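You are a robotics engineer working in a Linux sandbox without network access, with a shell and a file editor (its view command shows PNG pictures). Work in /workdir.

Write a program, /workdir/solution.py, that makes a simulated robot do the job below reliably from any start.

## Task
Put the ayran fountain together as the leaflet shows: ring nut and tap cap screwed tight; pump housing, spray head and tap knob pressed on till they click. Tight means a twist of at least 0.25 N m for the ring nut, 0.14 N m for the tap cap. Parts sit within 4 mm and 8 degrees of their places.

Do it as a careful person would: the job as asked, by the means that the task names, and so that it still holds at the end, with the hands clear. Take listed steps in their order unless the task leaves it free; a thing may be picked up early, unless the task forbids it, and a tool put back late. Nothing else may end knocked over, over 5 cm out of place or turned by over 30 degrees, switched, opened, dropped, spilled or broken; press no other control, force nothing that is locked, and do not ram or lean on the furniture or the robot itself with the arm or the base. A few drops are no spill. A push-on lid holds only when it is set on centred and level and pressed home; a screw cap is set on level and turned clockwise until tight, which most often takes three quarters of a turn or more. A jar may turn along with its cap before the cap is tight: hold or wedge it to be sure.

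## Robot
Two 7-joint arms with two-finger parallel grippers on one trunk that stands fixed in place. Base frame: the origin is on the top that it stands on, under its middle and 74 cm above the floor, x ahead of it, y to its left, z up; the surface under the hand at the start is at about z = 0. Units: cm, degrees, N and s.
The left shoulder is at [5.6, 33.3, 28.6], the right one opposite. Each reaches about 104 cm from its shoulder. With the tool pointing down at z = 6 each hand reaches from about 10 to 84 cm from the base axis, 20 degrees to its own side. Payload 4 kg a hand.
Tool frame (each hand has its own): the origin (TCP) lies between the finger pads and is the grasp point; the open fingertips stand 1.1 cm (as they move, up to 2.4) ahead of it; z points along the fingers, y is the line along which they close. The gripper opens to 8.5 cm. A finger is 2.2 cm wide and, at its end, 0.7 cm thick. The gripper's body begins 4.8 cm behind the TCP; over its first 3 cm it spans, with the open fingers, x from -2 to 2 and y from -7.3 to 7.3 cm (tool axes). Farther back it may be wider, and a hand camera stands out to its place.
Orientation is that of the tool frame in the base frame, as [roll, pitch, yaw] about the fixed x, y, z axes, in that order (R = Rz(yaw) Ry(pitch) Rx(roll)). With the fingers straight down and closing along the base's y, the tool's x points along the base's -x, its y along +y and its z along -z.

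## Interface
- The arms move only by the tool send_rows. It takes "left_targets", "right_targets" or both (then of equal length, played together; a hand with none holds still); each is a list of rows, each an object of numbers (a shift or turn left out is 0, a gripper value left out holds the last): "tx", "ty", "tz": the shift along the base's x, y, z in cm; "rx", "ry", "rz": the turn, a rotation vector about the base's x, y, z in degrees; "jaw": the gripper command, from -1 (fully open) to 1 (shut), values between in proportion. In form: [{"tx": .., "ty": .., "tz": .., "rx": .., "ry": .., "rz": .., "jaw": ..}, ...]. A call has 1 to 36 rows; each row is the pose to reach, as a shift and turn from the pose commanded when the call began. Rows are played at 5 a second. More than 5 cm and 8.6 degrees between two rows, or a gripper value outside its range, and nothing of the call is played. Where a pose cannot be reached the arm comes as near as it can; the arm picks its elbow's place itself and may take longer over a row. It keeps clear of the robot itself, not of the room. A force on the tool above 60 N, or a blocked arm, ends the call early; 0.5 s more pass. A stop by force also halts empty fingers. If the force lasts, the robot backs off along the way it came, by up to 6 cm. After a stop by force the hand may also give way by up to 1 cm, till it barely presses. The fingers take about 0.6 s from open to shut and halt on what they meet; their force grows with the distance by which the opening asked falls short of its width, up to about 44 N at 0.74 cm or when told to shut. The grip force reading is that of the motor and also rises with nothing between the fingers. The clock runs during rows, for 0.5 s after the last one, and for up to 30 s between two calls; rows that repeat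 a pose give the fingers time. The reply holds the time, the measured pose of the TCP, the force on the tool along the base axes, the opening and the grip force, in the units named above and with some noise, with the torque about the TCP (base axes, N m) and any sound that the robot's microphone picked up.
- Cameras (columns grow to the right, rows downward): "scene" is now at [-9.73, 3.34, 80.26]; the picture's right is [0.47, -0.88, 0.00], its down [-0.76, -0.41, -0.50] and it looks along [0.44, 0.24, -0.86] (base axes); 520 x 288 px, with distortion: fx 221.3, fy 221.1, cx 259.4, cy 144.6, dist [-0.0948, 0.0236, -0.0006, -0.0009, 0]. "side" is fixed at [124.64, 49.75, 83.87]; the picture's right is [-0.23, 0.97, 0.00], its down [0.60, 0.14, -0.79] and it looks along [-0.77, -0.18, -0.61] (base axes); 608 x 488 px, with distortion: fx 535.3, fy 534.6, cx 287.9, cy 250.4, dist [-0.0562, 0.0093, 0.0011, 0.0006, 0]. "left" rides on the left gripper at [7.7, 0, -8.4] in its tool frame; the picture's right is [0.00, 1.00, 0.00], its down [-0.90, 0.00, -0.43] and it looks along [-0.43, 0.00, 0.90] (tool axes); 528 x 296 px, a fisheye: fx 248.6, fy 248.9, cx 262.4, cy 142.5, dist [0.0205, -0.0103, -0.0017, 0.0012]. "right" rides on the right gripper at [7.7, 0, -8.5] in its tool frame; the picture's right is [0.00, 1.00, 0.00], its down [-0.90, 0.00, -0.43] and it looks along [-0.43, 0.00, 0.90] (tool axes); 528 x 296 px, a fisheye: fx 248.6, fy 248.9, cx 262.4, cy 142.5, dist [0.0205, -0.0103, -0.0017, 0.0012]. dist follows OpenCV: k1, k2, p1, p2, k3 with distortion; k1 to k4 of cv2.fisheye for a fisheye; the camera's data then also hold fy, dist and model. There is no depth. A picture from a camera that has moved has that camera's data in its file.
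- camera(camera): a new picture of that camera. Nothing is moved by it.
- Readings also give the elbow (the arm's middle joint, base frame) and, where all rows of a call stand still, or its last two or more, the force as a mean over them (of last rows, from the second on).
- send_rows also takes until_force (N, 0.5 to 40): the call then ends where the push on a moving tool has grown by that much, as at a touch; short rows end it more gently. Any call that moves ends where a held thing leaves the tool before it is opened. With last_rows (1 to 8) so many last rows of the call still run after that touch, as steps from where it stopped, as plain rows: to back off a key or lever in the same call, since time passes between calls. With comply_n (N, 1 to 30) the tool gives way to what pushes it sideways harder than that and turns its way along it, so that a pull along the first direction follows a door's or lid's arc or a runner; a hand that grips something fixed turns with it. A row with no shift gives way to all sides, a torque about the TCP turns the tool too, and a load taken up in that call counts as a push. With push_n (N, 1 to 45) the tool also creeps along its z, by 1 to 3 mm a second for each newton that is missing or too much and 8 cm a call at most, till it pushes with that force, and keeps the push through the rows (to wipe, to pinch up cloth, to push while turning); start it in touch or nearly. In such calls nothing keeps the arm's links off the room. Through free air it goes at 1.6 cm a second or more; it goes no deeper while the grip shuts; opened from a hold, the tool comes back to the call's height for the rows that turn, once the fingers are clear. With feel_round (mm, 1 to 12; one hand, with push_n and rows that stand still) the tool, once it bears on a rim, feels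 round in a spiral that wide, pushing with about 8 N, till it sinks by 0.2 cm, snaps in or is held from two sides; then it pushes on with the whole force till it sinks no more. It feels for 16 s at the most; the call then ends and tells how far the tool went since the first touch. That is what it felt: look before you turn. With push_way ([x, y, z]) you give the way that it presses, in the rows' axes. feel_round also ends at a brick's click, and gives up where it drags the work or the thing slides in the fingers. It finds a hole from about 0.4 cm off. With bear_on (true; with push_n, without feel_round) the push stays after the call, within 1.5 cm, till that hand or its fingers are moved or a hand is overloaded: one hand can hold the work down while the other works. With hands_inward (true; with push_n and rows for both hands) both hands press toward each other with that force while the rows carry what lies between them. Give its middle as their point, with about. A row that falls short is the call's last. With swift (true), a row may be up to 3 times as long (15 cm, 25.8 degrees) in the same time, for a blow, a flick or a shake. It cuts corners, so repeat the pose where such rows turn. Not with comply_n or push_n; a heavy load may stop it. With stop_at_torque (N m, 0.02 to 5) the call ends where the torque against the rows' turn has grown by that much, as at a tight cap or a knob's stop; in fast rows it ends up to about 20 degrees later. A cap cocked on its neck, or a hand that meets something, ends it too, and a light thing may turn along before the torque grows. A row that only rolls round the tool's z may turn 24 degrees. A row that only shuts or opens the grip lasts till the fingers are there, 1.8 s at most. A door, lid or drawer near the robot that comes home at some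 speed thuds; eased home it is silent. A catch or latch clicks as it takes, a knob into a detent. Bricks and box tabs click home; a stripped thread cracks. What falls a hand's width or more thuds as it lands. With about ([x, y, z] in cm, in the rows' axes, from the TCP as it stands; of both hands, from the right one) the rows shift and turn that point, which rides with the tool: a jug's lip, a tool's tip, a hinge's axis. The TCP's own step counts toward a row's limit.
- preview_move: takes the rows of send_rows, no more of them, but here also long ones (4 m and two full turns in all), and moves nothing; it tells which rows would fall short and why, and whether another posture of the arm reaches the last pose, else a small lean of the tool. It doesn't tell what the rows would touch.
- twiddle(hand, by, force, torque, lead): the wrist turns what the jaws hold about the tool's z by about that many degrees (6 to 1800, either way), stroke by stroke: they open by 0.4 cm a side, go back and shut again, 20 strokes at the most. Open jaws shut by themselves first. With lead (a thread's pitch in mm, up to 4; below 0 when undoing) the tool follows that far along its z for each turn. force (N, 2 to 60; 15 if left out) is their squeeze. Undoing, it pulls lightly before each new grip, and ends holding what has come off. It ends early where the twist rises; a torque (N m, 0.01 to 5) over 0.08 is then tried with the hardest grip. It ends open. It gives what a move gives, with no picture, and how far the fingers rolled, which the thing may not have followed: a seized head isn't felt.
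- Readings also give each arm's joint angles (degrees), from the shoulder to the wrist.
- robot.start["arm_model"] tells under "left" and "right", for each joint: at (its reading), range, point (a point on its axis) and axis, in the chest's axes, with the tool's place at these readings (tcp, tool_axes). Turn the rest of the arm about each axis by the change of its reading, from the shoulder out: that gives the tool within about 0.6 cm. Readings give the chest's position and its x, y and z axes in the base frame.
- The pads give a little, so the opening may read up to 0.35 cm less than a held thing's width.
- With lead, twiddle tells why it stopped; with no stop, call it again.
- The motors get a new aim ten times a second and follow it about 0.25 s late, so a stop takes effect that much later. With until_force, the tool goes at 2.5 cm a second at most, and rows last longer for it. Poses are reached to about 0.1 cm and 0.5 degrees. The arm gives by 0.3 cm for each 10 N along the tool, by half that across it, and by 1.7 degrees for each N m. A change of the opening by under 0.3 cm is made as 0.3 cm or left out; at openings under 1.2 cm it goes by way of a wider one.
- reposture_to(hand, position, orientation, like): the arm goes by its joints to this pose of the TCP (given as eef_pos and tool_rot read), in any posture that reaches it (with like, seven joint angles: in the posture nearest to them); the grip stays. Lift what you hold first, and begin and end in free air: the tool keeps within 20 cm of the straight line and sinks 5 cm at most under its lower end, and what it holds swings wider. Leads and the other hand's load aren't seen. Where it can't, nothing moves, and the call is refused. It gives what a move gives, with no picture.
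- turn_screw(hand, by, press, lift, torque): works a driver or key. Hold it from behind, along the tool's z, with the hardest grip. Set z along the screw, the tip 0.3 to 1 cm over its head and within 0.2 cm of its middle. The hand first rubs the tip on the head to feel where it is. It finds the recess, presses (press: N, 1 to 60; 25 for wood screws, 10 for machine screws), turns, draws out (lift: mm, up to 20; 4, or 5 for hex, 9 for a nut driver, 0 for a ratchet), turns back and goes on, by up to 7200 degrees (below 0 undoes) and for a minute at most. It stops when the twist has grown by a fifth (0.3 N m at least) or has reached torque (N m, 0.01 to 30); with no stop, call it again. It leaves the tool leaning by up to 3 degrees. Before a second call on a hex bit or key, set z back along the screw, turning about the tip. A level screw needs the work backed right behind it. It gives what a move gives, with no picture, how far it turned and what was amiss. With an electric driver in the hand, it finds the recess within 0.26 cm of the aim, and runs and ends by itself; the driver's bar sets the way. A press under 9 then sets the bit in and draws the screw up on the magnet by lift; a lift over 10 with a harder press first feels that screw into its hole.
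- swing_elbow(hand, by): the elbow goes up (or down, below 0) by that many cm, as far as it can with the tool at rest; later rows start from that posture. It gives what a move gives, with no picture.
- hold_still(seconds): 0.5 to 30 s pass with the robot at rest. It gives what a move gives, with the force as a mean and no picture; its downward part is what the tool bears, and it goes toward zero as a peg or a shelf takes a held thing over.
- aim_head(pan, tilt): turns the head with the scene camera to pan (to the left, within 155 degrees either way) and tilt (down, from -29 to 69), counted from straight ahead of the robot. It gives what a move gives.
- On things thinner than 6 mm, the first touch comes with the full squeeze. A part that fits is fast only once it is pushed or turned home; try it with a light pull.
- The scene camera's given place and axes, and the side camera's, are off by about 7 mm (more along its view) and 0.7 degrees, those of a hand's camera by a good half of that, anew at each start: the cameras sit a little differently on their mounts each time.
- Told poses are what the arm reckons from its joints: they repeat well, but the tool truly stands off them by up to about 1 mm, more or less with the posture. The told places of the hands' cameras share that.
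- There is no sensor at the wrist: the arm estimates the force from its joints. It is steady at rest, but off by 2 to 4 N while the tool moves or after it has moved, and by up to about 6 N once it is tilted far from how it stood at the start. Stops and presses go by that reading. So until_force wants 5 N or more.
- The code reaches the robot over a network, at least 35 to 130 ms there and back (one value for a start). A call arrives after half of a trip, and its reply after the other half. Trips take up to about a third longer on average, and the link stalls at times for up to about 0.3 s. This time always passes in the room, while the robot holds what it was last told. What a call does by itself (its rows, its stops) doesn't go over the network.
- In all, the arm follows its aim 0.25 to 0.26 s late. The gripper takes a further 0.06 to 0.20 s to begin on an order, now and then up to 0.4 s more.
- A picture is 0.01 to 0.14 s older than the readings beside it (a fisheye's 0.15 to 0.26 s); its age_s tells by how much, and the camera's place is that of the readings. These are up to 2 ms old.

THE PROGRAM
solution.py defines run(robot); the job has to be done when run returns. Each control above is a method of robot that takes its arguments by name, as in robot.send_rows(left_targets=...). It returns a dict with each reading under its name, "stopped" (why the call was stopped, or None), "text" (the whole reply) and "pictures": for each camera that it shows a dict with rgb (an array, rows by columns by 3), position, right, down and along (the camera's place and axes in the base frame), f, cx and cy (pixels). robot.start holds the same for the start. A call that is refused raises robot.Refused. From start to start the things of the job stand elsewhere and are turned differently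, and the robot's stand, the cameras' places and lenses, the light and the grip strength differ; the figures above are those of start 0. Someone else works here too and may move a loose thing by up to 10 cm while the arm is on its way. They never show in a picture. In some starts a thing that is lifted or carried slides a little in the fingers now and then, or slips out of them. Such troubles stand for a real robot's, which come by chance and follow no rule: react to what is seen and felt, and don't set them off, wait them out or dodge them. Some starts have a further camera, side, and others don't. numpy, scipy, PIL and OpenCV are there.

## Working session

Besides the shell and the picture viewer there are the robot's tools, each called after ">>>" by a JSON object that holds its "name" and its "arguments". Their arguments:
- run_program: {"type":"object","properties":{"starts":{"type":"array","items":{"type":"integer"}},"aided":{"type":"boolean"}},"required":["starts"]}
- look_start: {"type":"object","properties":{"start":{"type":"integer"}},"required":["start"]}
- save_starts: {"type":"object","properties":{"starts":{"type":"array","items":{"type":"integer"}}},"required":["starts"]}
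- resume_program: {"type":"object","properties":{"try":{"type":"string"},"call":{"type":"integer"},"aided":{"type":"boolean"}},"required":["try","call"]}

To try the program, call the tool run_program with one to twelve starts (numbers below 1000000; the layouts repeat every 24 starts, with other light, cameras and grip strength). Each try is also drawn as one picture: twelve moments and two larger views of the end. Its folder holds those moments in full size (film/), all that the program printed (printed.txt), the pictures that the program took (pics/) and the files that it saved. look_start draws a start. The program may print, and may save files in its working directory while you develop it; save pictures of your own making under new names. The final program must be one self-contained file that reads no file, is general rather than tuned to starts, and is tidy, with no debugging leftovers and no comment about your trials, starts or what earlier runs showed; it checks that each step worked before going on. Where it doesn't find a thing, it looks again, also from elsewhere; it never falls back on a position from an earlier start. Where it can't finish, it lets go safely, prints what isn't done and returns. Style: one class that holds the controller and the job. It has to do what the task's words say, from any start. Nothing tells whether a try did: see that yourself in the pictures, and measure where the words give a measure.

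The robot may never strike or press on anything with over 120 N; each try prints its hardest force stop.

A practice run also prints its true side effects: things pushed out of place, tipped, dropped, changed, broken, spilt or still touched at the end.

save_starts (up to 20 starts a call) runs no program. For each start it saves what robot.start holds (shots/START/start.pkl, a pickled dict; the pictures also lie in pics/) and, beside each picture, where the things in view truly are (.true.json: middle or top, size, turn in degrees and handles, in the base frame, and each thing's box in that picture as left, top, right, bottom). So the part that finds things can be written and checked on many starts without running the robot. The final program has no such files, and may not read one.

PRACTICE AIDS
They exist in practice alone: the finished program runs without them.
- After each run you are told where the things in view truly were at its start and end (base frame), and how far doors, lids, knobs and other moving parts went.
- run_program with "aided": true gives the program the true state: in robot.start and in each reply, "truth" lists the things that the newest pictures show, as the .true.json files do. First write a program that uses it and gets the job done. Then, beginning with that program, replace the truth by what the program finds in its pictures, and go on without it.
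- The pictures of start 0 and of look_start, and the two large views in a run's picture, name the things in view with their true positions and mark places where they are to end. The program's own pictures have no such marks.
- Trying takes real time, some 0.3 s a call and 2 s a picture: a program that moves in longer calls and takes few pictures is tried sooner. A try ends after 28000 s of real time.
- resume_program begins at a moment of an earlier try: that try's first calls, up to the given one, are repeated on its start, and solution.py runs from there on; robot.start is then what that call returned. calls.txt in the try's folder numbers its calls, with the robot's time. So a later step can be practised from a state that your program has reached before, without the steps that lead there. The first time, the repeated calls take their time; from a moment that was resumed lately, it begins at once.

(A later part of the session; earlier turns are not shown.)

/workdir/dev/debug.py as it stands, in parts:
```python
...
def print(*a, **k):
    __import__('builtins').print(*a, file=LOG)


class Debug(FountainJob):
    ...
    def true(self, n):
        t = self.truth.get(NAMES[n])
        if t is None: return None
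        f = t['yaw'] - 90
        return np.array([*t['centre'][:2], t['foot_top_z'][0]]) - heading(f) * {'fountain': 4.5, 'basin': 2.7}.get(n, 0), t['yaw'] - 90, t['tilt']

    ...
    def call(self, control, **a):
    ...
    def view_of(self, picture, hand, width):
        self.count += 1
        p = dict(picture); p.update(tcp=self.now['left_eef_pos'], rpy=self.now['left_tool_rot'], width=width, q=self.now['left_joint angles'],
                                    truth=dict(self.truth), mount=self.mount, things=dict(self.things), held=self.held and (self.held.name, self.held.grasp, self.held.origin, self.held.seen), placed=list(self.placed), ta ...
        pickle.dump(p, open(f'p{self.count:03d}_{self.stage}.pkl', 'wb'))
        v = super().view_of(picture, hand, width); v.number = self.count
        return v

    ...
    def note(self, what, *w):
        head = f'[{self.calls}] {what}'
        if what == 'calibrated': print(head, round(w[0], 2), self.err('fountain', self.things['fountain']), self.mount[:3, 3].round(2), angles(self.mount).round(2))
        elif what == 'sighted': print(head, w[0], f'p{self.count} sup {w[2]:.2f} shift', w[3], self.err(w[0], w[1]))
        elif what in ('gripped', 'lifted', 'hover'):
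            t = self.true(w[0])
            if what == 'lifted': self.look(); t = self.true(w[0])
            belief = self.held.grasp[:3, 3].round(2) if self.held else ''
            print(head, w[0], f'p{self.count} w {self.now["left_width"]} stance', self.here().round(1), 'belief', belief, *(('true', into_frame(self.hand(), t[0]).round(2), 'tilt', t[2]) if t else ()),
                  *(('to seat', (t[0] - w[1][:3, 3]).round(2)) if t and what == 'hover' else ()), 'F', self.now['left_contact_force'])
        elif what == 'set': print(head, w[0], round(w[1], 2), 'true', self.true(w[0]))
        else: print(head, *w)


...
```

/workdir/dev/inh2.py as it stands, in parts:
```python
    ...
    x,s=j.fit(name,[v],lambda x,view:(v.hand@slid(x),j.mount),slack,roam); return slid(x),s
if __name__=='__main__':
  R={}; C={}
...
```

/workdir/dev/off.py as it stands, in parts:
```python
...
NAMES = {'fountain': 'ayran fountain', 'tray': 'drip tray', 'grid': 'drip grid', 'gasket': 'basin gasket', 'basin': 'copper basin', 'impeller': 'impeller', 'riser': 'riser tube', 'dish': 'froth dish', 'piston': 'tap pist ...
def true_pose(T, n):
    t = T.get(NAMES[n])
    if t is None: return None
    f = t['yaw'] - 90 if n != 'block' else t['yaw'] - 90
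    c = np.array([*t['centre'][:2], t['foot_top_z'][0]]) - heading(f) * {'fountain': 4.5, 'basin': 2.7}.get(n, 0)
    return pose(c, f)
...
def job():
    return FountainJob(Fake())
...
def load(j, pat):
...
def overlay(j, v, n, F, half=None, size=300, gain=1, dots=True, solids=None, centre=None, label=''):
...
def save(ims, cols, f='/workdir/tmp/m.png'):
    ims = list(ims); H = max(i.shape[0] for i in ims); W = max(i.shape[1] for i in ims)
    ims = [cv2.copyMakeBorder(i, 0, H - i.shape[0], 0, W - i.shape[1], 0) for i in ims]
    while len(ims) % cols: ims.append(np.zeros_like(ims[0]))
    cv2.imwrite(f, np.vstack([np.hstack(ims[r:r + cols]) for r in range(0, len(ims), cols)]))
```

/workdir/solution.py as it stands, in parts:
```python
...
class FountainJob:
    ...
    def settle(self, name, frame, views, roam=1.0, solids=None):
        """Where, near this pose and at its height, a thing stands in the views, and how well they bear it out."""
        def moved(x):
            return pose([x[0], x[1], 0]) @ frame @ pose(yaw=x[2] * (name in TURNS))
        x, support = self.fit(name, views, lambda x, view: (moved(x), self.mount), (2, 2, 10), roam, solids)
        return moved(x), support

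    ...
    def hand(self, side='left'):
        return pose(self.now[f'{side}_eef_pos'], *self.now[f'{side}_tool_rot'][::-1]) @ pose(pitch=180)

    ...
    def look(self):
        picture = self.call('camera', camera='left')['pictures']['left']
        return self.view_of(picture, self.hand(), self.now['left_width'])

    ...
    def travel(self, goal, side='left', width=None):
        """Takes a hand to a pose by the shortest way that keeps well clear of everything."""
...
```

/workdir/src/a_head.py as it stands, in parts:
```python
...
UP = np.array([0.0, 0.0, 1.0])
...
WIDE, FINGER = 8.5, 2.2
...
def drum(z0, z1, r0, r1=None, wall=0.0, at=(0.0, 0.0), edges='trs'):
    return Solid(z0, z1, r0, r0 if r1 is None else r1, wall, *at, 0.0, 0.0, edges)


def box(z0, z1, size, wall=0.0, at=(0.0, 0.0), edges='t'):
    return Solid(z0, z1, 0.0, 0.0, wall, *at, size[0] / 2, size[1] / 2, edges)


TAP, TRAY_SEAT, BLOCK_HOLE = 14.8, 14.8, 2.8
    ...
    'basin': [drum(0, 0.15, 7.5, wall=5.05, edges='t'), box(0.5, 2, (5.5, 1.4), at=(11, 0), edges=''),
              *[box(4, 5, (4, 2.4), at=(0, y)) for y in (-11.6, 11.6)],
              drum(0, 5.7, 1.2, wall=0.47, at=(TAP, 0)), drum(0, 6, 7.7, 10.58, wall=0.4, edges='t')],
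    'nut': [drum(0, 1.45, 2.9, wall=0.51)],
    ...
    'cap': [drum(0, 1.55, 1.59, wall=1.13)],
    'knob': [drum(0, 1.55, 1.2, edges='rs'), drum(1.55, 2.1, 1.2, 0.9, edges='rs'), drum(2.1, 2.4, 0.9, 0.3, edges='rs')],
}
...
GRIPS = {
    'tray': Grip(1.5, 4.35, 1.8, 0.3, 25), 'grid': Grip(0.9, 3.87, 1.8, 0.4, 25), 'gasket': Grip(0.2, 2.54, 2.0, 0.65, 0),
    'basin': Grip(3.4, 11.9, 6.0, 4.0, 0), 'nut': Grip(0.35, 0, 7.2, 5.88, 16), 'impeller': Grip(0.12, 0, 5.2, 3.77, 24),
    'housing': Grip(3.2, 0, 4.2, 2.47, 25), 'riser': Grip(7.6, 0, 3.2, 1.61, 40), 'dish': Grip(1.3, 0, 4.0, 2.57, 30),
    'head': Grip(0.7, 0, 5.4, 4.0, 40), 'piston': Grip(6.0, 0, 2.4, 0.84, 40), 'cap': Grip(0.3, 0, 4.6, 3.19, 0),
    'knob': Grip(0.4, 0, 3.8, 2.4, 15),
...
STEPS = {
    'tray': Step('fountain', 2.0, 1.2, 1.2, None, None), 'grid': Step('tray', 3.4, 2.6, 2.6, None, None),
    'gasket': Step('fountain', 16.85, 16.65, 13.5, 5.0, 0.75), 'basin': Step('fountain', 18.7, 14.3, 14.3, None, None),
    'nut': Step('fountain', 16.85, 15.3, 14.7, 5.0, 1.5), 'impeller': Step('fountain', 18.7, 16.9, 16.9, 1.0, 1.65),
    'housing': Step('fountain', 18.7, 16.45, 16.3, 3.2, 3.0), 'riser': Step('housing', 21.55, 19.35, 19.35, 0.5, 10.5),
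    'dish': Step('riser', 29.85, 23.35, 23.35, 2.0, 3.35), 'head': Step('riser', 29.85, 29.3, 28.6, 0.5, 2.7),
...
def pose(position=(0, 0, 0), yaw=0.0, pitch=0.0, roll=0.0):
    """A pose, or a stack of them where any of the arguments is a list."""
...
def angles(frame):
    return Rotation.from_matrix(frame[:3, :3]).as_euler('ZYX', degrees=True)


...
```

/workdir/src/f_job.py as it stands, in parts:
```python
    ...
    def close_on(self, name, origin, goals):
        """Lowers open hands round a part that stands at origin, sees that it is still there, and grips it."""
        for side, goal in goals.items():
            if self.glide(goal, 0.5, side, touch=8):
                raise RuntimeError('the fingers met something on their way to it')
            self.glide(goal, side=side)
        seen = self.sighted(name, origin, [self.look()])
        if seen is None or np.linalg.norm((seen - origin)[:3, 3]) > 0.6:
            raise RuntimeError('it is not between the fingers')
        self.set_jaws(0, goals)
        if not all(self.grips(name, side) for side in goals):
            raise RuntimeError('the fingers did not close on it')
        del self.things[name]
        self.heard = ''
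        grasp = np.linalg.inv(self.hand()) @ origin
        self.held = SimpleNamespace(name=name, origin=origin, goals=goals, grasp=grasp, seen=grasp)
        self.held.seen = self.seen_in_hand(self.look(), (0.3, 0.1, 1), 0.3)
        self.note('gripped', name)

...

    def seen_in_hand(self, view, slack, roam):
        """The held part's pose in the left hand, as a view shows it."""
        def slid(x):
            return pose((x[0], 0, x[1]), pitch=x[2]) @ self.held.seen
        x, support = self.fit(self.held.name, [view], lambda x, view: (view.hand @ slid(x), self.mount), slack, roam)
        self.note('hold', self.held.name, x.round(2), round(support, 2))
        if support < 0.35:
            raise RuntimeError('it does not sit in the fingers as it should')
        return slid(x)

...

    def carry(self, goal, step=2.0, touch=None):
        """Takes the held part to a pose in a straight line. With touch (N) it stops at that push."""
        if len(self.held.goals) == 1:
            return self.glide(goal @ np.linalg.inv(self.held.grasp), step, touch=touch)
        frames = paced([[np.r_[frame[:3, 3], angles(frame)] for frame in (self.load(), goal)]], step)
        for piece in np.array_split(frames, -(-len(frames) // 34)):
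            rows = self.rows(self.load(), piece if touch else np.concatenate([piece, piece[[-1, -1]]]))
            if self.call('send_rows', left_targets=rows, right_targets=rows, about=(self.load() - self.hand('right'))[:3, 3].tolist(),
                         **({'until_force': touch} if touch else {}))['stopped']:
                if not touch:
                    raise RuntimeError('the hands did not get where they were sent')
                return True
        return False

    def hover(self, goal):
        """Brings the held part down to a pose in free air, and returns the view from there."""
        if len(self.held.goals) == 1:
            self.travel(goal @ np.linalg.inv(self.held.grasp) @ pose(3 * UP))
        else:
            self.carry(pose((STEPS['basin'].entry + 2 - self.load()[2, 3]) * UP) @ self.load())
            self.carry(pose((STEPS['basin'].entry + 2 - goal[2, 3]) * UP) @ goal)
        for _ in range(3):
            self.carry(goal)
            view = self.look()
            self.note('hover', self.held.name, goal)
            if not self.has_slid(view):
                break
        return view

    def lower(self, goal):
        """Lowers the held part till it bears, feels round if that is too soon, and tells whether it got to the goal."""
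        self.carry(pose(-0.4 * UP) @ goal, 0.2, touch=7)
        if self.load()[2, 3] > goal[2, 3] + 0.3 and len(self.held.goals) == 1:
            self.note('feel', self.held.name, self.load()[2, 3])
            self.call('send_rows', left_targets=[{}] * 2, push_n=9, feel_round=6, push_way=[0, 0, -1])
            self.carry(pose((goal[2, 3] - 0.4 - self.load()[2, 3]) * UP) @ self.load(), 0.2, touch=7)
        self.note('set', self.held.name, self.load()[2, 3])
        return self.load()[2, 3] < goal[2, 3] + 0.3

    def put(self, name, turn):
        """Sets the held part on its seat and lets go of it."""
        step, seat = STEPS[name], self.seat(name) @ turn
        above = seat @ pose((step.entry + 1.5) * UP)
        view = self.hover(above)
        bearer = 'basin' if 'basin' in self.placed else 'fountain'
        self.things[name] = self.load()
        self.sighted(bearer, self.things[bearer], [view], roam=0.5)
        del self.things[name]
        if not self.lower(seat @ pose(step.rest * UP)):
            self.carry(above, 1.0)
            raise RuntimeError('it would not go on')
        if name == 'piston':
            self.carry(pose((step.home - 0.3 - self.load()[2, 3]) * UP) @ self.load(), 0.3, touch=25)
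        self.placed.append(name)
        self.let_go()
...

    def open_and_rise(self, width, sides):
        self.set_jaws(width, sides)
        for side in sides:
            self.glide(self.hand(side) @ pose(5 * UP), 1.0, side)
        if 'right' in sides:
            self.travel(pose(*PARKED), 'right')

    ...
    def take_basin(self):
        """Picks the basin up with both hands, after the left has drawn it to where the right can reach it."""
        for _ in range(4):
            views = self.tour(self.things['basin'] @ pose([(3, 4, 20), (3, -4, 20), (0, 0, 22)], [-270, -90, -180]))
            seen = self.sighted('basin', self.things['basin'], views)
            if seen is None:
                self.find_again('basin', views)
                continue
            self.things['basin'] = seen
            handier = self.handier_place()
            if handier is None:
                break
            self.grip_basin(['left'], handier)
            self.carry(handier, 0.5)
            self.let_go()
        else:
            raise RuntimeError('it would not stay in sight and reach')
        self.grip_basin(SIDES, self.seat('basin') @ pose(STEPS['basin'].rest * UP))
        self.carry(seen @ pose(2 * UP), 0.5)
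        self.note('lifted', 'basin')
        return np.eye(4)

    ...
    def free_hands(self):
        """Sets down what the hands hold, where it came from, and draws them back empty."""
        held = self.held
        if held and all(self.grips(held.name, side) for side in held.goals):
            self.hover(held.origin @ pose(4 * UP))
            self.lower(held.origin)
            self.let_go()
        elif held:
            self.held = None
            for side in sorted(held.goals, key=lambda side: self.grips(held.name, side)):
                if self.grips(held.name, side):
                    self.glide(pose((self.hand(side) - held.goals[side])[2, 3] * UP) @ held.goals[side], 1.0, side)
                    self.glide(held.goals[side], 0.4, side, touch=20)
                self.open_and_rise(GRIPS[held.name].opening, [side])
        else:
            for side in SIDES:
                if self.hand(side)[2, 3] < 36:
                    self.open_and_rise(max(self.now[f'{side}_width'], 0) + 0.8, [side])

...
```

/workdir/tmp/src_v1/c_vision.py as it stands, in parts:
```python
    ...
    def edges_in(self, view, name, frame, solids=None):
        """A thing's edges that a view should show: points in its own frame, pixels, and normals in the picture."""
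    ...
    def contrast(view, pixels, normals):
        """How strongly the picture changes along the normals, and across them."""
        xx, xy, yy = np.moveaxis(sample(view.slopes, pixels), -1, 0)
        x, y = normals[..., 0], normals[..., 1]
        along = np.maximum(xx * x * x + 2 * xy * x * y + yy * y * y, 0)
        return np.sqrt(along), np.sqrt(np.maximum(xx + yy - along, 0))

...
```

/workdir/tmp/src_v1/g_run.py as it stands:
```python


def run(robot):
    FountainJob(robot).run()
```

```bash
cd /workdir && sed -n '/==== piston/,/==== cap/p' runs/024_start131/log.txt | grep -v travel | cut -c1-200 | head -40; grep -h "hold\|slide" runs/024_start131/log.txt runs/024_start105/log.txt | tr -s ' ' | paste -sd'|' | sed 's/\[[0-9]*\] //g' | fold -w 220
```

```text
[342] ==== piston t=795.5
[342] plan piston [ 0.  11.7  0.6  0.7  1.2] [0. 0. 0.]
[346] sighted piston p85 sup 0.96 shift [-0.04  0.18] err [ 0.06  0.02 -0.  ]
[350] sighted piston p86 sup 0.87 shift [-0.02  0.03] err [ 0.04  0.04 -0.  ]
[352] hold piston [ 0.03 -0.03 -0.74] 0.75
[352] gripped piston p87 w 0.85 stance [  24.1   52.8    8.9 -130.     0.     0. ] belief [ 0.05  0.   -8.36] true [ 0.03  0.04 -8.36] tilt 0 F [0.7, -0.7, -0.1]
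[353] lifted piston p88 w 0.85 stance [  24.1   52.8   11.9 -130.     0.1    0. ] belief [ 0.05  0.   -8.36] true [ 0.04  0.03 -8.42] tilt 0 F [0.8, -0.9, 0.0]
[360] hover piston p89 w 0.85 stance [  38.5   27.8   29.9 -189.2   -0.6   -0.1] belief [ 0.05  0.   -8.36] true [ 0.01  0.06 -8.43] tilt 1 to seat [-0.05 -0.02 -0.05] F [0.8, -0.2, 0.3]
[360] hold piston [-1.72  1.76 -5.71] 0.68
[360] slide piston 3.5
[362] hover piston p90 w 0.85 stance [  37.1   28.    28.5 -189.2    6.8    0. ] belief [-0.84  0.   -6.55] true [ 0.58 -0.03 -8.39] tilt 6 to seat [-0.95  0.18 -1.45] F [2.6, -1.8, 10.2]
[362] hold piston [ 0.22 -0.28  0.47] 0.65
[362] slide piston 0.8
[362] sighted basin p90 sup 0.66 shift [ 0.04 -0.16] err [ 0.15 -0.17  0.  ] yaw 0.4
[363] feel piston 22.072027113502138
[365] set piston 22.0 true (array([37.7, 27.8, 20.1]), -46.0, 1)
[367] SAY piston: it would not go on | widths 0.85 5.0 hand [  37.2   28.    28.4 -189.2    6.2    0.2] true (array([37.3, 27.9, 20.1]), -46.0, 0)
[372] hover piston p92 w 0.85 stance [  23.1   51.7   11.  -129.9    6.    -0.2] belief [-0.84  0.   -6.55] true [ 0.73  0.07 -8.27] tilt 0 to seat [-0.86 -1.02 -1.8 ] F [1.7, 0.0, 1.6]
[372] hold piston [ 2.13 -2.81  6.66] 0.82
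[372] slide piston 5.4
[374] hover piston p93 w 0.85 stance [  24.6   53.4   13.8 -129.9   -1.1    0.2] belief [ 0.54  0.   -9.22] true [ 0.23  0.06 -8.36] tilt 7 to seat [0.34 0.18 0.9 ] F [0.7, -0.5, -0.1]
[374] hold piston [-0.26  0.07 -4.04] 0.65
[374] slide piston 3.9
[376] hover piston p94 w 0.85 stance [  24.3   53.2   13.6 -129.9    3.     0.1] belief [ 0.93  0.   -9.09] true [ 0.49  0.03 -8.31] tilt 3 to seat [0.24 0.28 0.8 ] F [1.3, 0.5, 0.1]
[376] hold piston [-1.64  1.74 -4.97] 0.63
[376] slide piston 1.8
[377] feel piston 1.803198637641687
[378] send_rows stopped: stopped in row 2 (left hand): it sank and bears again, or is held from two sides; the commanded pose is now the measured one | heard None
[379] set piston 0.1 true (array([24.1, 53. ,  0.9]), 13.0, 3)
[381] ==== piston t=868.9
[381] plan piston [ 0.  12.2  0.6  0.7  1.2] [0. 0. 0.]
[383] sighted piston p95 sup 0.86 shift [ 0.08 -0.01] err [-0.05 -0.17 -0.4 ]
[387] sighted piston p96 sup 0.80 shift [-0.06 -0.04] err [-0.12 -0.21 -0.4 ]
[389] hold piston [-0.14  0.33 -0.77] 0.86
[389] gripped piston p97 w 0.85 stance [  24.    52.8    8.6 -129.9   -0.2    0. ] belief [ 0.02  0.04 -8.48] true [-0.13  0.11 -8.08] tilt 0 F [0.9, -0.6, 0.9]
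[390] lifted piston p98 w 0.85 stance [  24.    52.8   11.6 -129.9   -0.2    0. ] belief [ 0.02  0.04 -8.48] true [-0.15  0.07 -8.08] tilt 0 F [0.8, -0.9, -1.1]
[397] hover piston p99 w 0.85 stance [  38.5   27.8   30.  -189.5   -0.2    0.4] belief [ 0.02  0.04 -8.48] true [-0.17  0.04 -8.07] tilt 0 to seat [ 0.15 -0.12  0.35] F [1.7, 0.3, 0.0]
[397] hold piston [-1.6   1.74 -5.44] 0.66
[397] slide piston 3.1
[399] hover piston p100 w 0.85 stance [  37.1   28.1   28.2 -189.     5.5   -0.2] belief [-0.78  0.04 -6.7 ] true [ 0.25  0.11 -8.08] tilt 6 to seat [-0.85  0.08 -1.45] F [0.7, -1.0, 0.8]
hold tray [0.05 0.02 0.14] 0.64|hold tray [ 0.06 -0.18 -0.15] 0.88|slide tray 1.6|hold grid [ 0.13 -0.15 0.2 ] 0.88|hold grid [-0.03 -0.09 0.07] 0.78|slide grid 1.4|hold gasket [ 0.08 0.11 -1.64] 0.92|hold gasket [-0.08 
-0.13 -1.03] 0.85|slide gasket 2.3|hold basin [-0.33 0.76 -4.38] 0.71|hold basin [-0.08 0.5 -3.05] 0.56|hold basin [-0.23 0.38 -1.48] 0.73|slide basin 4.2|hold basin [-0.17 0.16 -0.11] 0.67|slide basin 2.7|hold nut [-0.0
8 0.09 -1.09] 0.78|hold nut [-0.06 -0.09 -0.32] 0.8|slide nut 1.9|hold impeller [ 0.05 -0.12 -0.97] 0.65|hold impeller [-0.04 0. 0.55] 0.56|slide impeller 0.9|hold housing [-0.02 -0.02 -0.53] 0.76|hold housing [-0.17 0.1
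3 -0.18] 0.83|slide housing 1.6|hold riser [ 0.43 -0.3 4.04] 0.8|hold riser [-0.04 -0.01 0.01] 0.64|slide riser 0.7|hold dish [-0.05 -0.01 -1.4 ] 0.62|hold dish [-0.03 -0.45 0.84] 0.59|slide dish 5.4|hold dish [-0.02 0. 
0.2 ] 0.62|slide dish 0.4|hold head [ 0.12 -0.27 -2.22] 0.67|hold head [ 0.07 -0.34 -3. ] 0.52|slide head 1.4|hold piston [ 0.03 -0.03 -0.74] 0.75|hold piston [-1.72 1.76 -5.71] 0.68|slide piston 3.5|hold piston [ 0.22 -
0.28 0.47] 0.65|slide piston 0.8|hold piston [ 2.13 -2.81 6.66] 0.82|slide piston 5.4|hold piston [-0.26 0.07 -4.04] 0.65|slide piston 3.9|hold piston [-1.64 1.74 -4.97] 0.63|slide piston 1.8|hold piston [-0.14 0.33 -0.7
7] 0.86|hold piston [-1.6 1.74 -5.44] 0.66|slide piston 3.1|hold piston [ 0.52 -0.84 2.26] 0.83|slide piston 0.9|hold piston [ 1.04 -1.46 -3.59] 0.9|slide piston 8.7|hold piston [0.04 0.01 0.53] 0.89|slide piston 0.3|hol
d piston [-0.27 0.4 -1.75] 0.92|hold piston [-0.32 0.31 -0.26] 0.85|slide piston 2.0|hold cap [-0.04 0.08 -0.73] 0.85|hold cap [-0.15 0.11 0.63] 0.79|slide cap 1.6|hold knob [-0.11 0.15 0.67] 0.75|hold knob [-0.03 -0.12 
-1.39] 0.62|slide knob 1.3|hold tray [ 0.03 -0.05 -0.05] 0.79|hold tray [ 0.04 -0.11 -0.23] 0.82|slide tray 1.1|hold grid [ 0.06 -0.06 0.01] 0.93|hold grid [-0.02 0.04 0.21] 0.91|slide grid 0.4|hold gasket [-0.05 0.17 -0
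.9 ] 0.84|hold gasket [-0.04 0.18 0.24] 0.76|slide gasket 1.5|hold basin [ 0.15 -0.12 -0.62] 0.69|hold basin [-0.46 0.39 0.18] 0.56|slide basin 1.2|hold nut [ 0.01 -0.12 -2.93] 0.55|hold nut [0.05 0.04 0.57] 0.62|slide n
ut 1.1|hold impeller [-0.19 -0.03 -0.81] 0.8|hold impeller [ 0.03 0.03 -0.34] 0.66|slide impeller 1.1|hold housing [ 0. -0.03 -0.68] 0.81|hold housing [-0.02 0.09 -0.23] 0.85|slide housing 0.8|hold riser [ 0.3 -0.15 0.67
] 0.64|hold riser [-0.33 0.03 -0.26] 0.79|slide riser 4.4|hold riser [-0.07 0.04 -0.63] 0.73|slide riser 0.2|hold dish [-0.01 -0.04 -1.86] 0.56|hold dish [-0.03 0.04 0.01] 0.6|slide dish 0.3|hold head [-0.02 0.09 0.29] 0
.95|hold head [ 0.04 -0.02 -0.37] 0.89|slide head 0.5|hold piston [ 0.07 -0.09 -0.74] 0.8|hold piston [ 0.55 -0.49 2.88] 0.69|slide piston 0.9|hold cap [-0.11 0.17 0.17] 0.8|hold cap [ 0.05 -0.01 -0.38] 0.79|slide cap 1.
0|hold knob [ 0.38 -0.11 10.28] 0.82|hold knob [0.16 0.11 4.87] 0.78|slide knob 1.6
```

```bash
cd /workdir/dev && cat > v1.py <<'EOF'
from off import *
j=job(); ims=[]
for pat,n in (('024_start126/p039','basin'),('024_start126/p036','basin'),('024_start131/p045','basin')):
    v=load(j,pat)[0]; j.things=v.d['things']
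    ims.append(overlay(j,v,n,true_pose(v.d['truth'],n),half=150,size=480,centre=(0,0,0),gain=1.3) if 0 else None)
    im=cv2.resize(v.rgb[...,::-1].copy(),None,fx=1.6,fy=1.6,interpolation=cv2.INTER_CUBIC)
    for q in j.edges_in(v,n,true_pose(v.d['truth'],n))[1]*1.6+0.3: cv2.circle(im,(int(round(q[0]*4)),int(round(q[1]*4))),4,(0,255,0),-1,cv2.LINE_AA,2)
    ims[-1]=im
save(ims,2)
EOF
python v1.py
```

```text
(no output)
```

View /workdir/tmp/m.png

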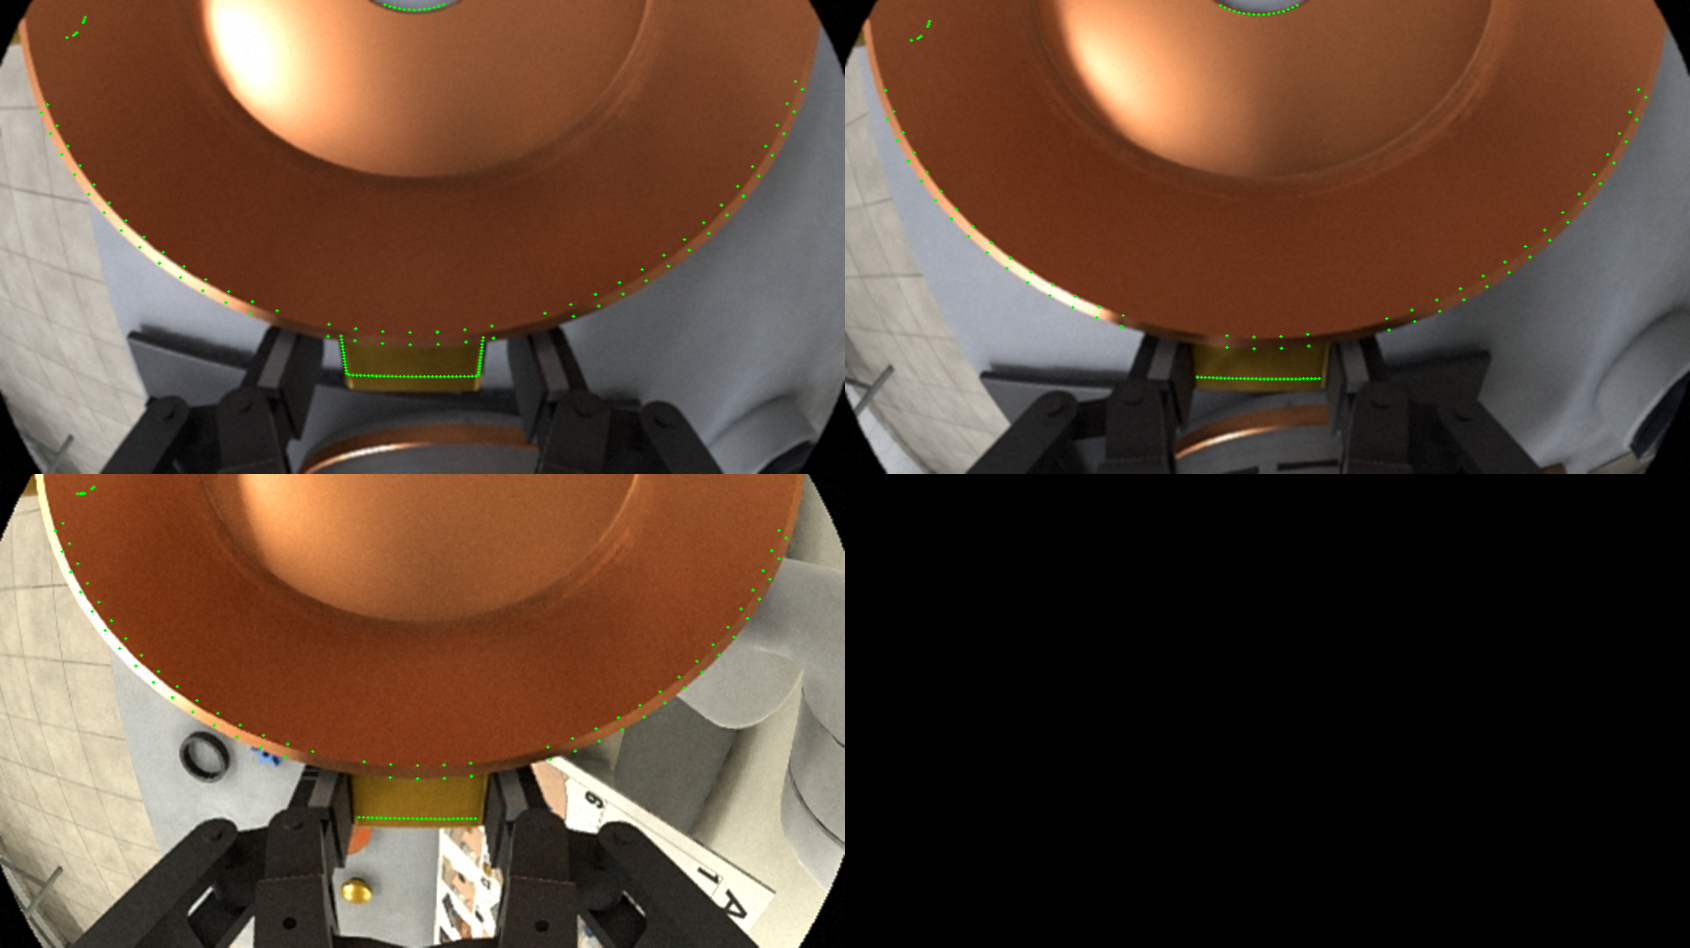

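```bash
cd /workdir/dev && cat tune.py; python - <<'EOF'
import json
for t in json.load(open('/workdir/start0/pics/000_side.true.json'))['things'] if __import__('os').path.exists('/workdir/start0/pics/000_side.true.json') else json.load(open('/workdir/shots/0/pics/'+[f for f in __import__('os').listdir('/workdir/shots/0/pics') if 'side.true' in f][0]))['things']:
    if t['name'] in('copper basin','tap knob','impeller','riser tube','tap piston','spray head'): print(t)
EOF
```

```text
from off import *
X=pickle.load(open('/workdir/tmp/X.pkl','rb'))
def planar(j,n,V,F,reaches=(5,3,2,1.5)):
    rnd = n not in ('fountain','tray','grid','block','basin')
    mk=lambda x:F@pose([x[0],x[1],0],x[2]*(not rnd))
    x,s=j.fit(n,V,lambda x,v:(mk(x),j.mount),np.array([1,1,5.]),1.0); return mk(x),s
def ringfit(j,n,data,r,z,at=(0,0),reach=2,occl=None):
    # data: list of (view,F,mount)
    x=np.array([r,z],float)
    for it in range(3):
        A=[];b=[];w=[]
        for v,F,m in data:
            j.mount=m
            t=np.arange(0,360,5.); P=np.array([*at,x[1]])+x[0]*heading(t)
            eye=into_frame(F,j.eye(v)); ok=gap(SHAPES[n],P[:,None]+((eye-P)/np.linalg.norm(eye-P,axis=1)[:,None])[:,None]*(np.linspace(0.6,4.5,30)**2)[:,None]).min(1)>-0.02
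            pr=lambda P:j.project(v,into_base(F,P)); px=pr(P); a=pr(P+0.01*heading(t+90))-px; nr=a[:,::-1]*[1,-1]/np.linalg.norm(a,axis=1)[:,None]
            ok&=sample(v.free,px[None])[0]>0.9
            if ok.sum()<5: continue
            o,ww=j.nearest_edges(v,px[ok],nr[ok],reach)
            A.append(np.c_[((pr(P+0.01*heading(t))-px)*nr).sum(1),((pr(P+0.01*UP)-px)*nr).sum(1)][ok]/0.01); b.append(o); w.append(ww)
        A,b,w=np.vstack(A),np.concatenate(b),np.concatenate(w)
        q=least_squares(lambda d:np.r_[(A@d-b)*w,d*1.0],[0,0],loss='cauchy',f_scale=0.3); x+=q.x
    e=A@q.x-b
    print(f'  {n} ring r={r} z={z} -> r={x[0]:.3f} z={x[1]:.3f} n={len(b)} w={np.median(w):.2f} inl={np.mean((abs(e)<1)&(w>0.3)):.2f} mad={np.median(abs(e[w>0.3])):.2f}')
    return x
def collect(j,n,pats,runs=(96,97,102,106,111,119),show=False):
    data=[]
    for s in runs:
        j.mount=mount_of(X[s]); V=sum((load(j,f'018_start{s}/p*{p}') for p in pats),[])
        if not V: continue
        F0=true_pose(V[-1].d['truth'],n)
        V=[v for v in V if np.linalg.norm(j.eye(v)-F0[:3,3])<(50 if n in('fountain','basin') else 36) and len(j.edges_in(v,n,F0)[0])>20 and np.linalg.norm(true_pose(v.d['truth'],n)-F0)<0.3]
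        if not V: continue
        F,sup=planar(j,n,V,F0); print(n,s,len(V),(F[:3,3]-F0[:3,3]).round(2),(angles(F)-angles(F0))[0].round(1),round(sup,2))
        data+=[(v,F,j.mount) for v in V]
    return data
def mounts():
    try: return pickle.load(open('/workdir/tmp/M.pkl','rb'))
    except FileNotFoundError: pass
    M={}
    for s in X:
        j=job(); C=load(j,f'018_start{s}/p*cal'); j.things['fountain']=true_pose(C[0].d['truth'],'fountain'); j.calibrate(C); M[s]=j.mount
    pickle.dump(M,open('/workdir/tmp/M.pkl','wb')); return M
{'name': 'copper basin', 'centre': [37.2, -4.9, 3.0], 'size': [25.6, 26.6, 6.0], 'yaw': 80.0, 'tilt': 0, 'foot_top_z': [0.0, 6.0], 'box': [105, 227, 204, 313]}
{'name': 'impeller', 'centre': [33.7, 63.5, 0.9], 'size': [3.8, 3.8, 1.7], 'yaw': 87.0, 'tilt': 0, 'foot_top_z': [0.0, 1.7], 'box': [434, 305, 453, 322]}
{'name': 'riser tube', 'centre': [22.2, 47.2, 5.8], 'size': [2.6, 2.6, 10.5], 'yaw': 67.0, 'tilt': 0, 'foot_top_z': [0.5, 11.0], 'box': [371, 234, 383, 266]}
{'name': 'tap piston', 'centre': [24.5, 52.3, 4.6], 'size': [1.4, 1.4, 8.2], 'yaw': 67.0, 'tilt': 0, 'foot_top_z': [0.5, 8.7], 'box': [394, 251, 402, 275]}
{'name': 'spray head', 'centre': [32.3, 70.8, 1.4], 'size': [4.0, 4.0, 2.7], 'yaw': 92.0, 'tilt': 0, 'foot_top_z': [0.0, 2.7], 'box': [468, 303, 488, 320]}
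{'name': 'tap knob', 'centre': [38.0, 78.5, 1.2], 'size': [2.4, 2.4, 2.4], 'yaw': 82.0, 'tilt': 0, 'foot_top_z': [0.0, 2.4], 'box': [509, 330, 523, 345]}
```

```bash
cd /workdir/dev && cat > v1.py <<'EOF'
from off import *
j=job(); ims=[]
for pat,n,c,h in (('024_start126/p039','basin',(0,11.6,5),70),('024_start131/p036','basin',(0,11.6,5),70),('024_start105/p036','basin',(0,11.6,5),40),('024_start105/p037','basin',(0,-11.6,5),40),('024_start105/p038','basin',(0,-11.6,5),40),('024_start105/p039','basin',(0,11.6,5),70)):
    v=load(j,pat)[0]; j.things=v.d['things']
    ims.append(overlay(j,v,n,true_pose(v.d['truth'],n),half=h,size=420,centre=c,gain=1.5))
for pat in ('024_start105/p09[78]','023_start96/p079','023_start96/p083'):
  for v in load(j,pat):
    j.things=v.d['things']; ims.append(overlay(j,v,'knob',true_pose(v.d['truth'],'knob'),size=420,gain=2))
save(ims[:9],3)
EOF
python v1.py
```

```text
(no output)
```

View /workdir/tmp/m.png

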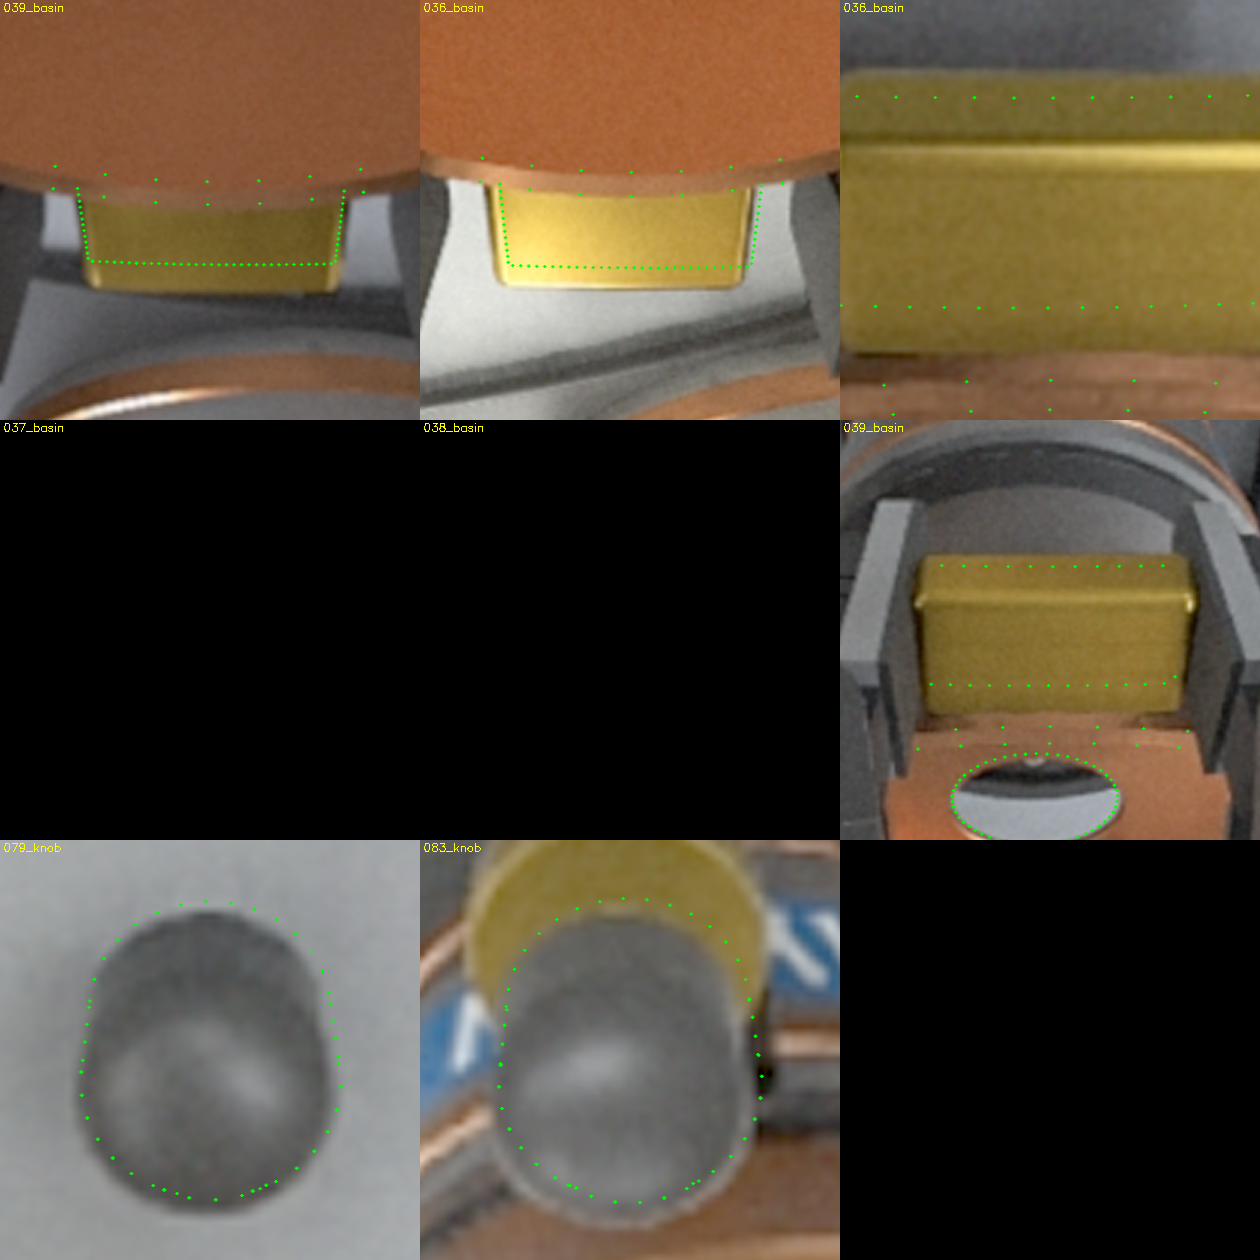

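```bash
cd /workdir/dev && cat > shp.py <<'EOF'
from off import *
def gather(name,stage,pats,cond=lambda v,F:True):
    D=[]
    for pat in pats:
        for f in sorted(glob.glob(f'/workdir/runs/{pat}*/p*_{stage}.pkl')):
            j=job(); v=load(j,f.split('runs/')[1][:-4])[0]; t=v.d['truth'].get(NAMES[name])
            if not t or t['tilt']: continue
            F=true_pose(v.d['truth'],name); j.things={k:x for k,x in v.d['things'].items() if k!=name}
            if len(j.edges_in(v,name,F)[0])>20 and cond(v,F): D.append((j,v,F))
    return D
def score(name,D,solids):
    s=0
    for j,v,F in D:
        _,px,nr=j.edges_in(v,name,F,solids)
        st=np.arange(-1.5,1.6,0.5); sh=np.stack(np.meshgrid(st,st),-1).reshape(-1,2)
        al,ac=j.contrast(v,px[:,None]+sh,nr[:,None]); c=np.maximum(al-ac-0.006,0)
        s+=((c/(c+0.1)).mean(0)*np.exp(-(sh**2).sum(1)/20)).max()
    return s/len(D)
def tune(name,D,make,x,steps=(0.2,0.1,0.05)):
    x=np.array(x,float); best=score(name,D,make(*x)); print(name,len(D),x,round(best,4))
    for st in steps:
        for rep in range(2):
            for i in range(len(x)):
                for sg in (1,-1):
                    while True:
                        y=x.copy(); y[i]+=sg*st; s=score(name,D,make(*y))
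                        if s<=best: break
                        x,best=y,s
        print(x.round(2),round(best,4))
if __name__=='__main__':
  if sys.argv[1]=='basin':
    D=gather('basin','basin',['023_start9','024_start1[03]'])
    tune('basin',D,lambda z,y,w,wall,r,hole:[drum(0,0.15,7.5,wall=7.5-hole,edges='t'),box(0.5,2,(5.5,1.4),at=(11,0),edges=''),*[box(z-1,z,(w,y-10.2),at=(0,s*(y+10.2)/2)) for s in(-1,1)],drum(0,5.7,1.2,wall=0.47,at=(TAP,0)),drum(0,6,7.7,r,wall=wall,edges='t')],[5.5,12.8,4,0.3,10.58,2.45],(0.1,0.05))
  else:
    D=gather('knob','knob',['023','024'])
    tune('knob',D,lambda r0,z1,z2,r2,r3:[drum(0,z1,r0,1.2,edges='rs'),drum(z1,z2,1.2,r2,edges='rs'),drum(z2,2.4,r2,r3,edges='rs')],[1.15,1.75,2.15,1.0,0.6],(0.1,0.05))
EOF
(python shp.py basin > ../tmp/d1.txt 2>&1 & python shp.py knob > ../tmp/d2.txt 2>&1; wait); cat ../tmp/d1.txt ../tmp/d2.txt
```

```text
basin 47 [ 5.5  12.8   4.    0.3  10.58  2.45] 0.3819
[ 5.6  12.8   3.8   0.4  10.68  2.45] 0.4804
[ 5.55 12.8   3.8   0.4  10.68  2.45] 0.4809
knob 39 [1.15 1.75 2.15 1.   0.6 ] 0.5782
[1.15 1.85 2.15 1.   0.6 ] 0.5849
[1.15 1.8  2.1  1.   0.6 ] 0.5869
```

```bash
cd /workdir && python - <<'EOF'
p='src/a_head.py'; s=open(p).read()
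s=s.replace("*[box(4, 5, (4, 2.4), at=(0, y)) for y in (-11.6, 11.6)],","*[box(4.6, 5.6, (3.9, 2.6), at=(0, y)) for y in (-11.5, 11.5)],")
s=s.replace("drum(0, 6, 7.7, 10.58, wall=0.4, edges='t')","drum(0, 6, 7.7, 10.65, wall=0.38, edges='t')")
s=s.replace("[drum(0, 1.55, 1.2, edges='rs'), drum(1.55, 2.1, 1.2, 0.9, edges='rs'), drum(2.1, 2.4, 0.9, 0.3, edges='rs')]","[drum(0, 1.8, 1.15, 1.2, edges='rs'), drum(1.8, 2.1, 1.2, 1.0, edges='rs'), drum(2.1, 2.4, 1.0, 0.6, edges='rs')]")
open(p,'w').write(s)
p='src/f_job.py'; s=open(p).read()
a=s.index("    def seen_in_hand("); b=s.index("    def carry(")
s=s[:a]+s[b:]
s=s.replace('''        grasp = np.linalg.inv(self.hand()) @ origin
        self.held = SimpleNamespace(name=name, origin=origin, goals=goals, grasp=grasp, seen=grasp)
        self.held.seen = self.seen_in_hand(self.look(), (0.3, 0.1, 1), 0.3)
''','''        self.held = SimpleNamespace(name=name, origin=origin, goals=goals, grasp=np.linalg.inv(self.hand()) @ origin)
''')
a=s.index("    def hover("); b=s.index("    def open_and_rise(")
s=s[:a]+'''    def hover(self, goal):
        """Brings the held part from above to a pose in free air."""
        if len(self.held.goals) == 1:
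            self.travel(goal @ np.linalg.inv(self.held.grasp) @ pose(3 * UP))
        else:
            for frame in (self.load(), goal):
                self.carry(pose((STEPS['basin'].entry + 2 - frame[2, 3]) * UP) @ frame)
        self.carry(goal)
        self.note('hover', self.held.name, goal)

    def lower(self, goal):
        """Lowers the held part till it bears, feels round if that is too soon, and tells whether it got to the goal."""
        self.carry(pose(-0.4 * UP) @ goal, 0.2, touch=7)
        leeway = 0.3 if len(self.held.goals) == 1 else 1.0
        if self.load()[2, 3] > goal[2, 3] + leeway and len(self.held.goals) == 1:
            self.note('feel', self.held.name, self.load()[2, 3])
            if self.call('send_rows', left_targets=[{}] * 2, push_n=9, feel_round=6, push_way=[0, 0, -1])['stopped']:
                leeway = 1.0  # it is in, and may have slid in the fingers
            self.carry(pose((goal[2, 3] - 0.4 - self.load()[2, 3]) * UP) @ self.load(), 0.2, touch=7)
        self.note('set', self.held.name, self.load()[2, 3])
        return self.load()[2, 3] < goal[2, 3] + leeway

    def put(self, name, turn):
        """Sets the held part on its seat and lets go of it."""
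        step, seat = STEPS[name], self.seat(name) @ turn
        above = seat @ pose((step.entry + 1.5) * UP)
        self.hover(above)
        seated = self.lower(seat @ pose(step.rest * UP))
        if seated and name == 'piston':
            self.carry(pose((step.home - 0.3 - self.load()[2, 3]) * UP) @ self.load(), 0.3, touch=25)
            seated = self.load()[2, 3] < step.home + 2
        if not seated:
            self.carry(above, 1.0)
            raise RuntimeError('it would not go on')
        self.placed.append(name)
        self.let_go(seat @ pose(min(self.load()[2, 3], step.rest) * UP))

    def let_go(self, place):
        held, self.things[self.held.name], self.held = self.held, place, None
        self.open_and_rise(GRIPS[held.name].width + 1.0, held.goals)

'''+s[b:]
s=s.replace("            self.carry(handier, 0.5)\n            self.let_go()","            self.carry(handier, 0.5)\n            self.let_go(handier)")
s=s.replace("            self.lower(held.origin)\n            self.let_go()","            self.lower(held.origin)\n            self.let_go(held.origin)")
open(p,'w').write(s)
p='dev/debug.py'; s=open(p).read()
s=s.replace("if what == 'lifted': self.look(); t = self.true(w[0])","self.look(); t = self.true(w[0])").replace(", self.held.origin, self.held.seen)",", self.held.origin)")
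open(p,'w').write(s)
EOF
cat > dev/drop.py <<'EOF'


class Drop(Debug):
    """dev only: lets each part fall once, to try the recovery."""
    def note(self, what, *w):
        super().note(what, *w)
        done = self.__dict__.setdefault('dropped', set())
        rng = self.__dict__.setdefault('rng', np.random.default_rng(int(self.robot.start['pictures']['left']['rgb'].sum()) % 9999))
        if what == 'lifted' and w[0] not in done and w[0] in DROPS:
            done.add(w[0]); h = rng.uniform(1, 7)
            self.carry(pose(h * UP) @ self.load())
            side = 'right' if w[0] == 'basin' and rng.random() < 0.5 else 'left'
            print('SAY dropping', w[0], round(self.load()[2, 3], 1), side)
            try: self.call('send_rows', **{side + '_targets': [{'jaw': 1 - 2 * (GRIPS[w[0]].width + 0.5) / WIDE}] * 5})
            except RuntimeError: pass
            raise RuntimeError('dropped')


Debug = Drop
EOF
cat > dev/mk.sh <<'EOF'
#!/bin/bash
cd /workdir
cat src/[a-f]_*.py > solution.py
if [ "$1" = final ]; then cat src/g_run.py >> solution.py; else cat dev/debug.py >> solution.py; fi
if [ "$1" = drop ]; then cat dev/drop.py >> solution.py; echo "DROPS = '$2'.split()" >> solution.py; fi
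python -m py_compile solution.py && wc -l solution.py
EOF
dev/mk.sh; cd dev; python - <<'EOF'
from off import *
for pat in ('024_start126/p039','024_start126/p043','024_start126/p035','024_start131/p036','024_start105/p036'):
    j=job(); v=load(j,pat)[0]; j.things=v.d['things']; F=true_pose(v.d['truth'],'basin'); G,s=j.settle('basin',F,[v]); print((G-F)[:2,3].round(2),(angles(G)-angles(F))[0].round(1),round(s,2))
EOF
```

```text
1095 solution.py
[-0.07  0.03] -0.1 0.9
[-0.08  0.04] -0.0 0.89
[-0.07 -0.05] -0.0 0.9
[ 0.12 -0.08] -0.1 0.87
[ 0.01 -0.04] -0.8 0.85
```

```bash
cd /workdir && dev/mk.sh drop "tray grid gasket basin nut impeller housing dish head cap knob"
```

```text
1115 solution.py
```

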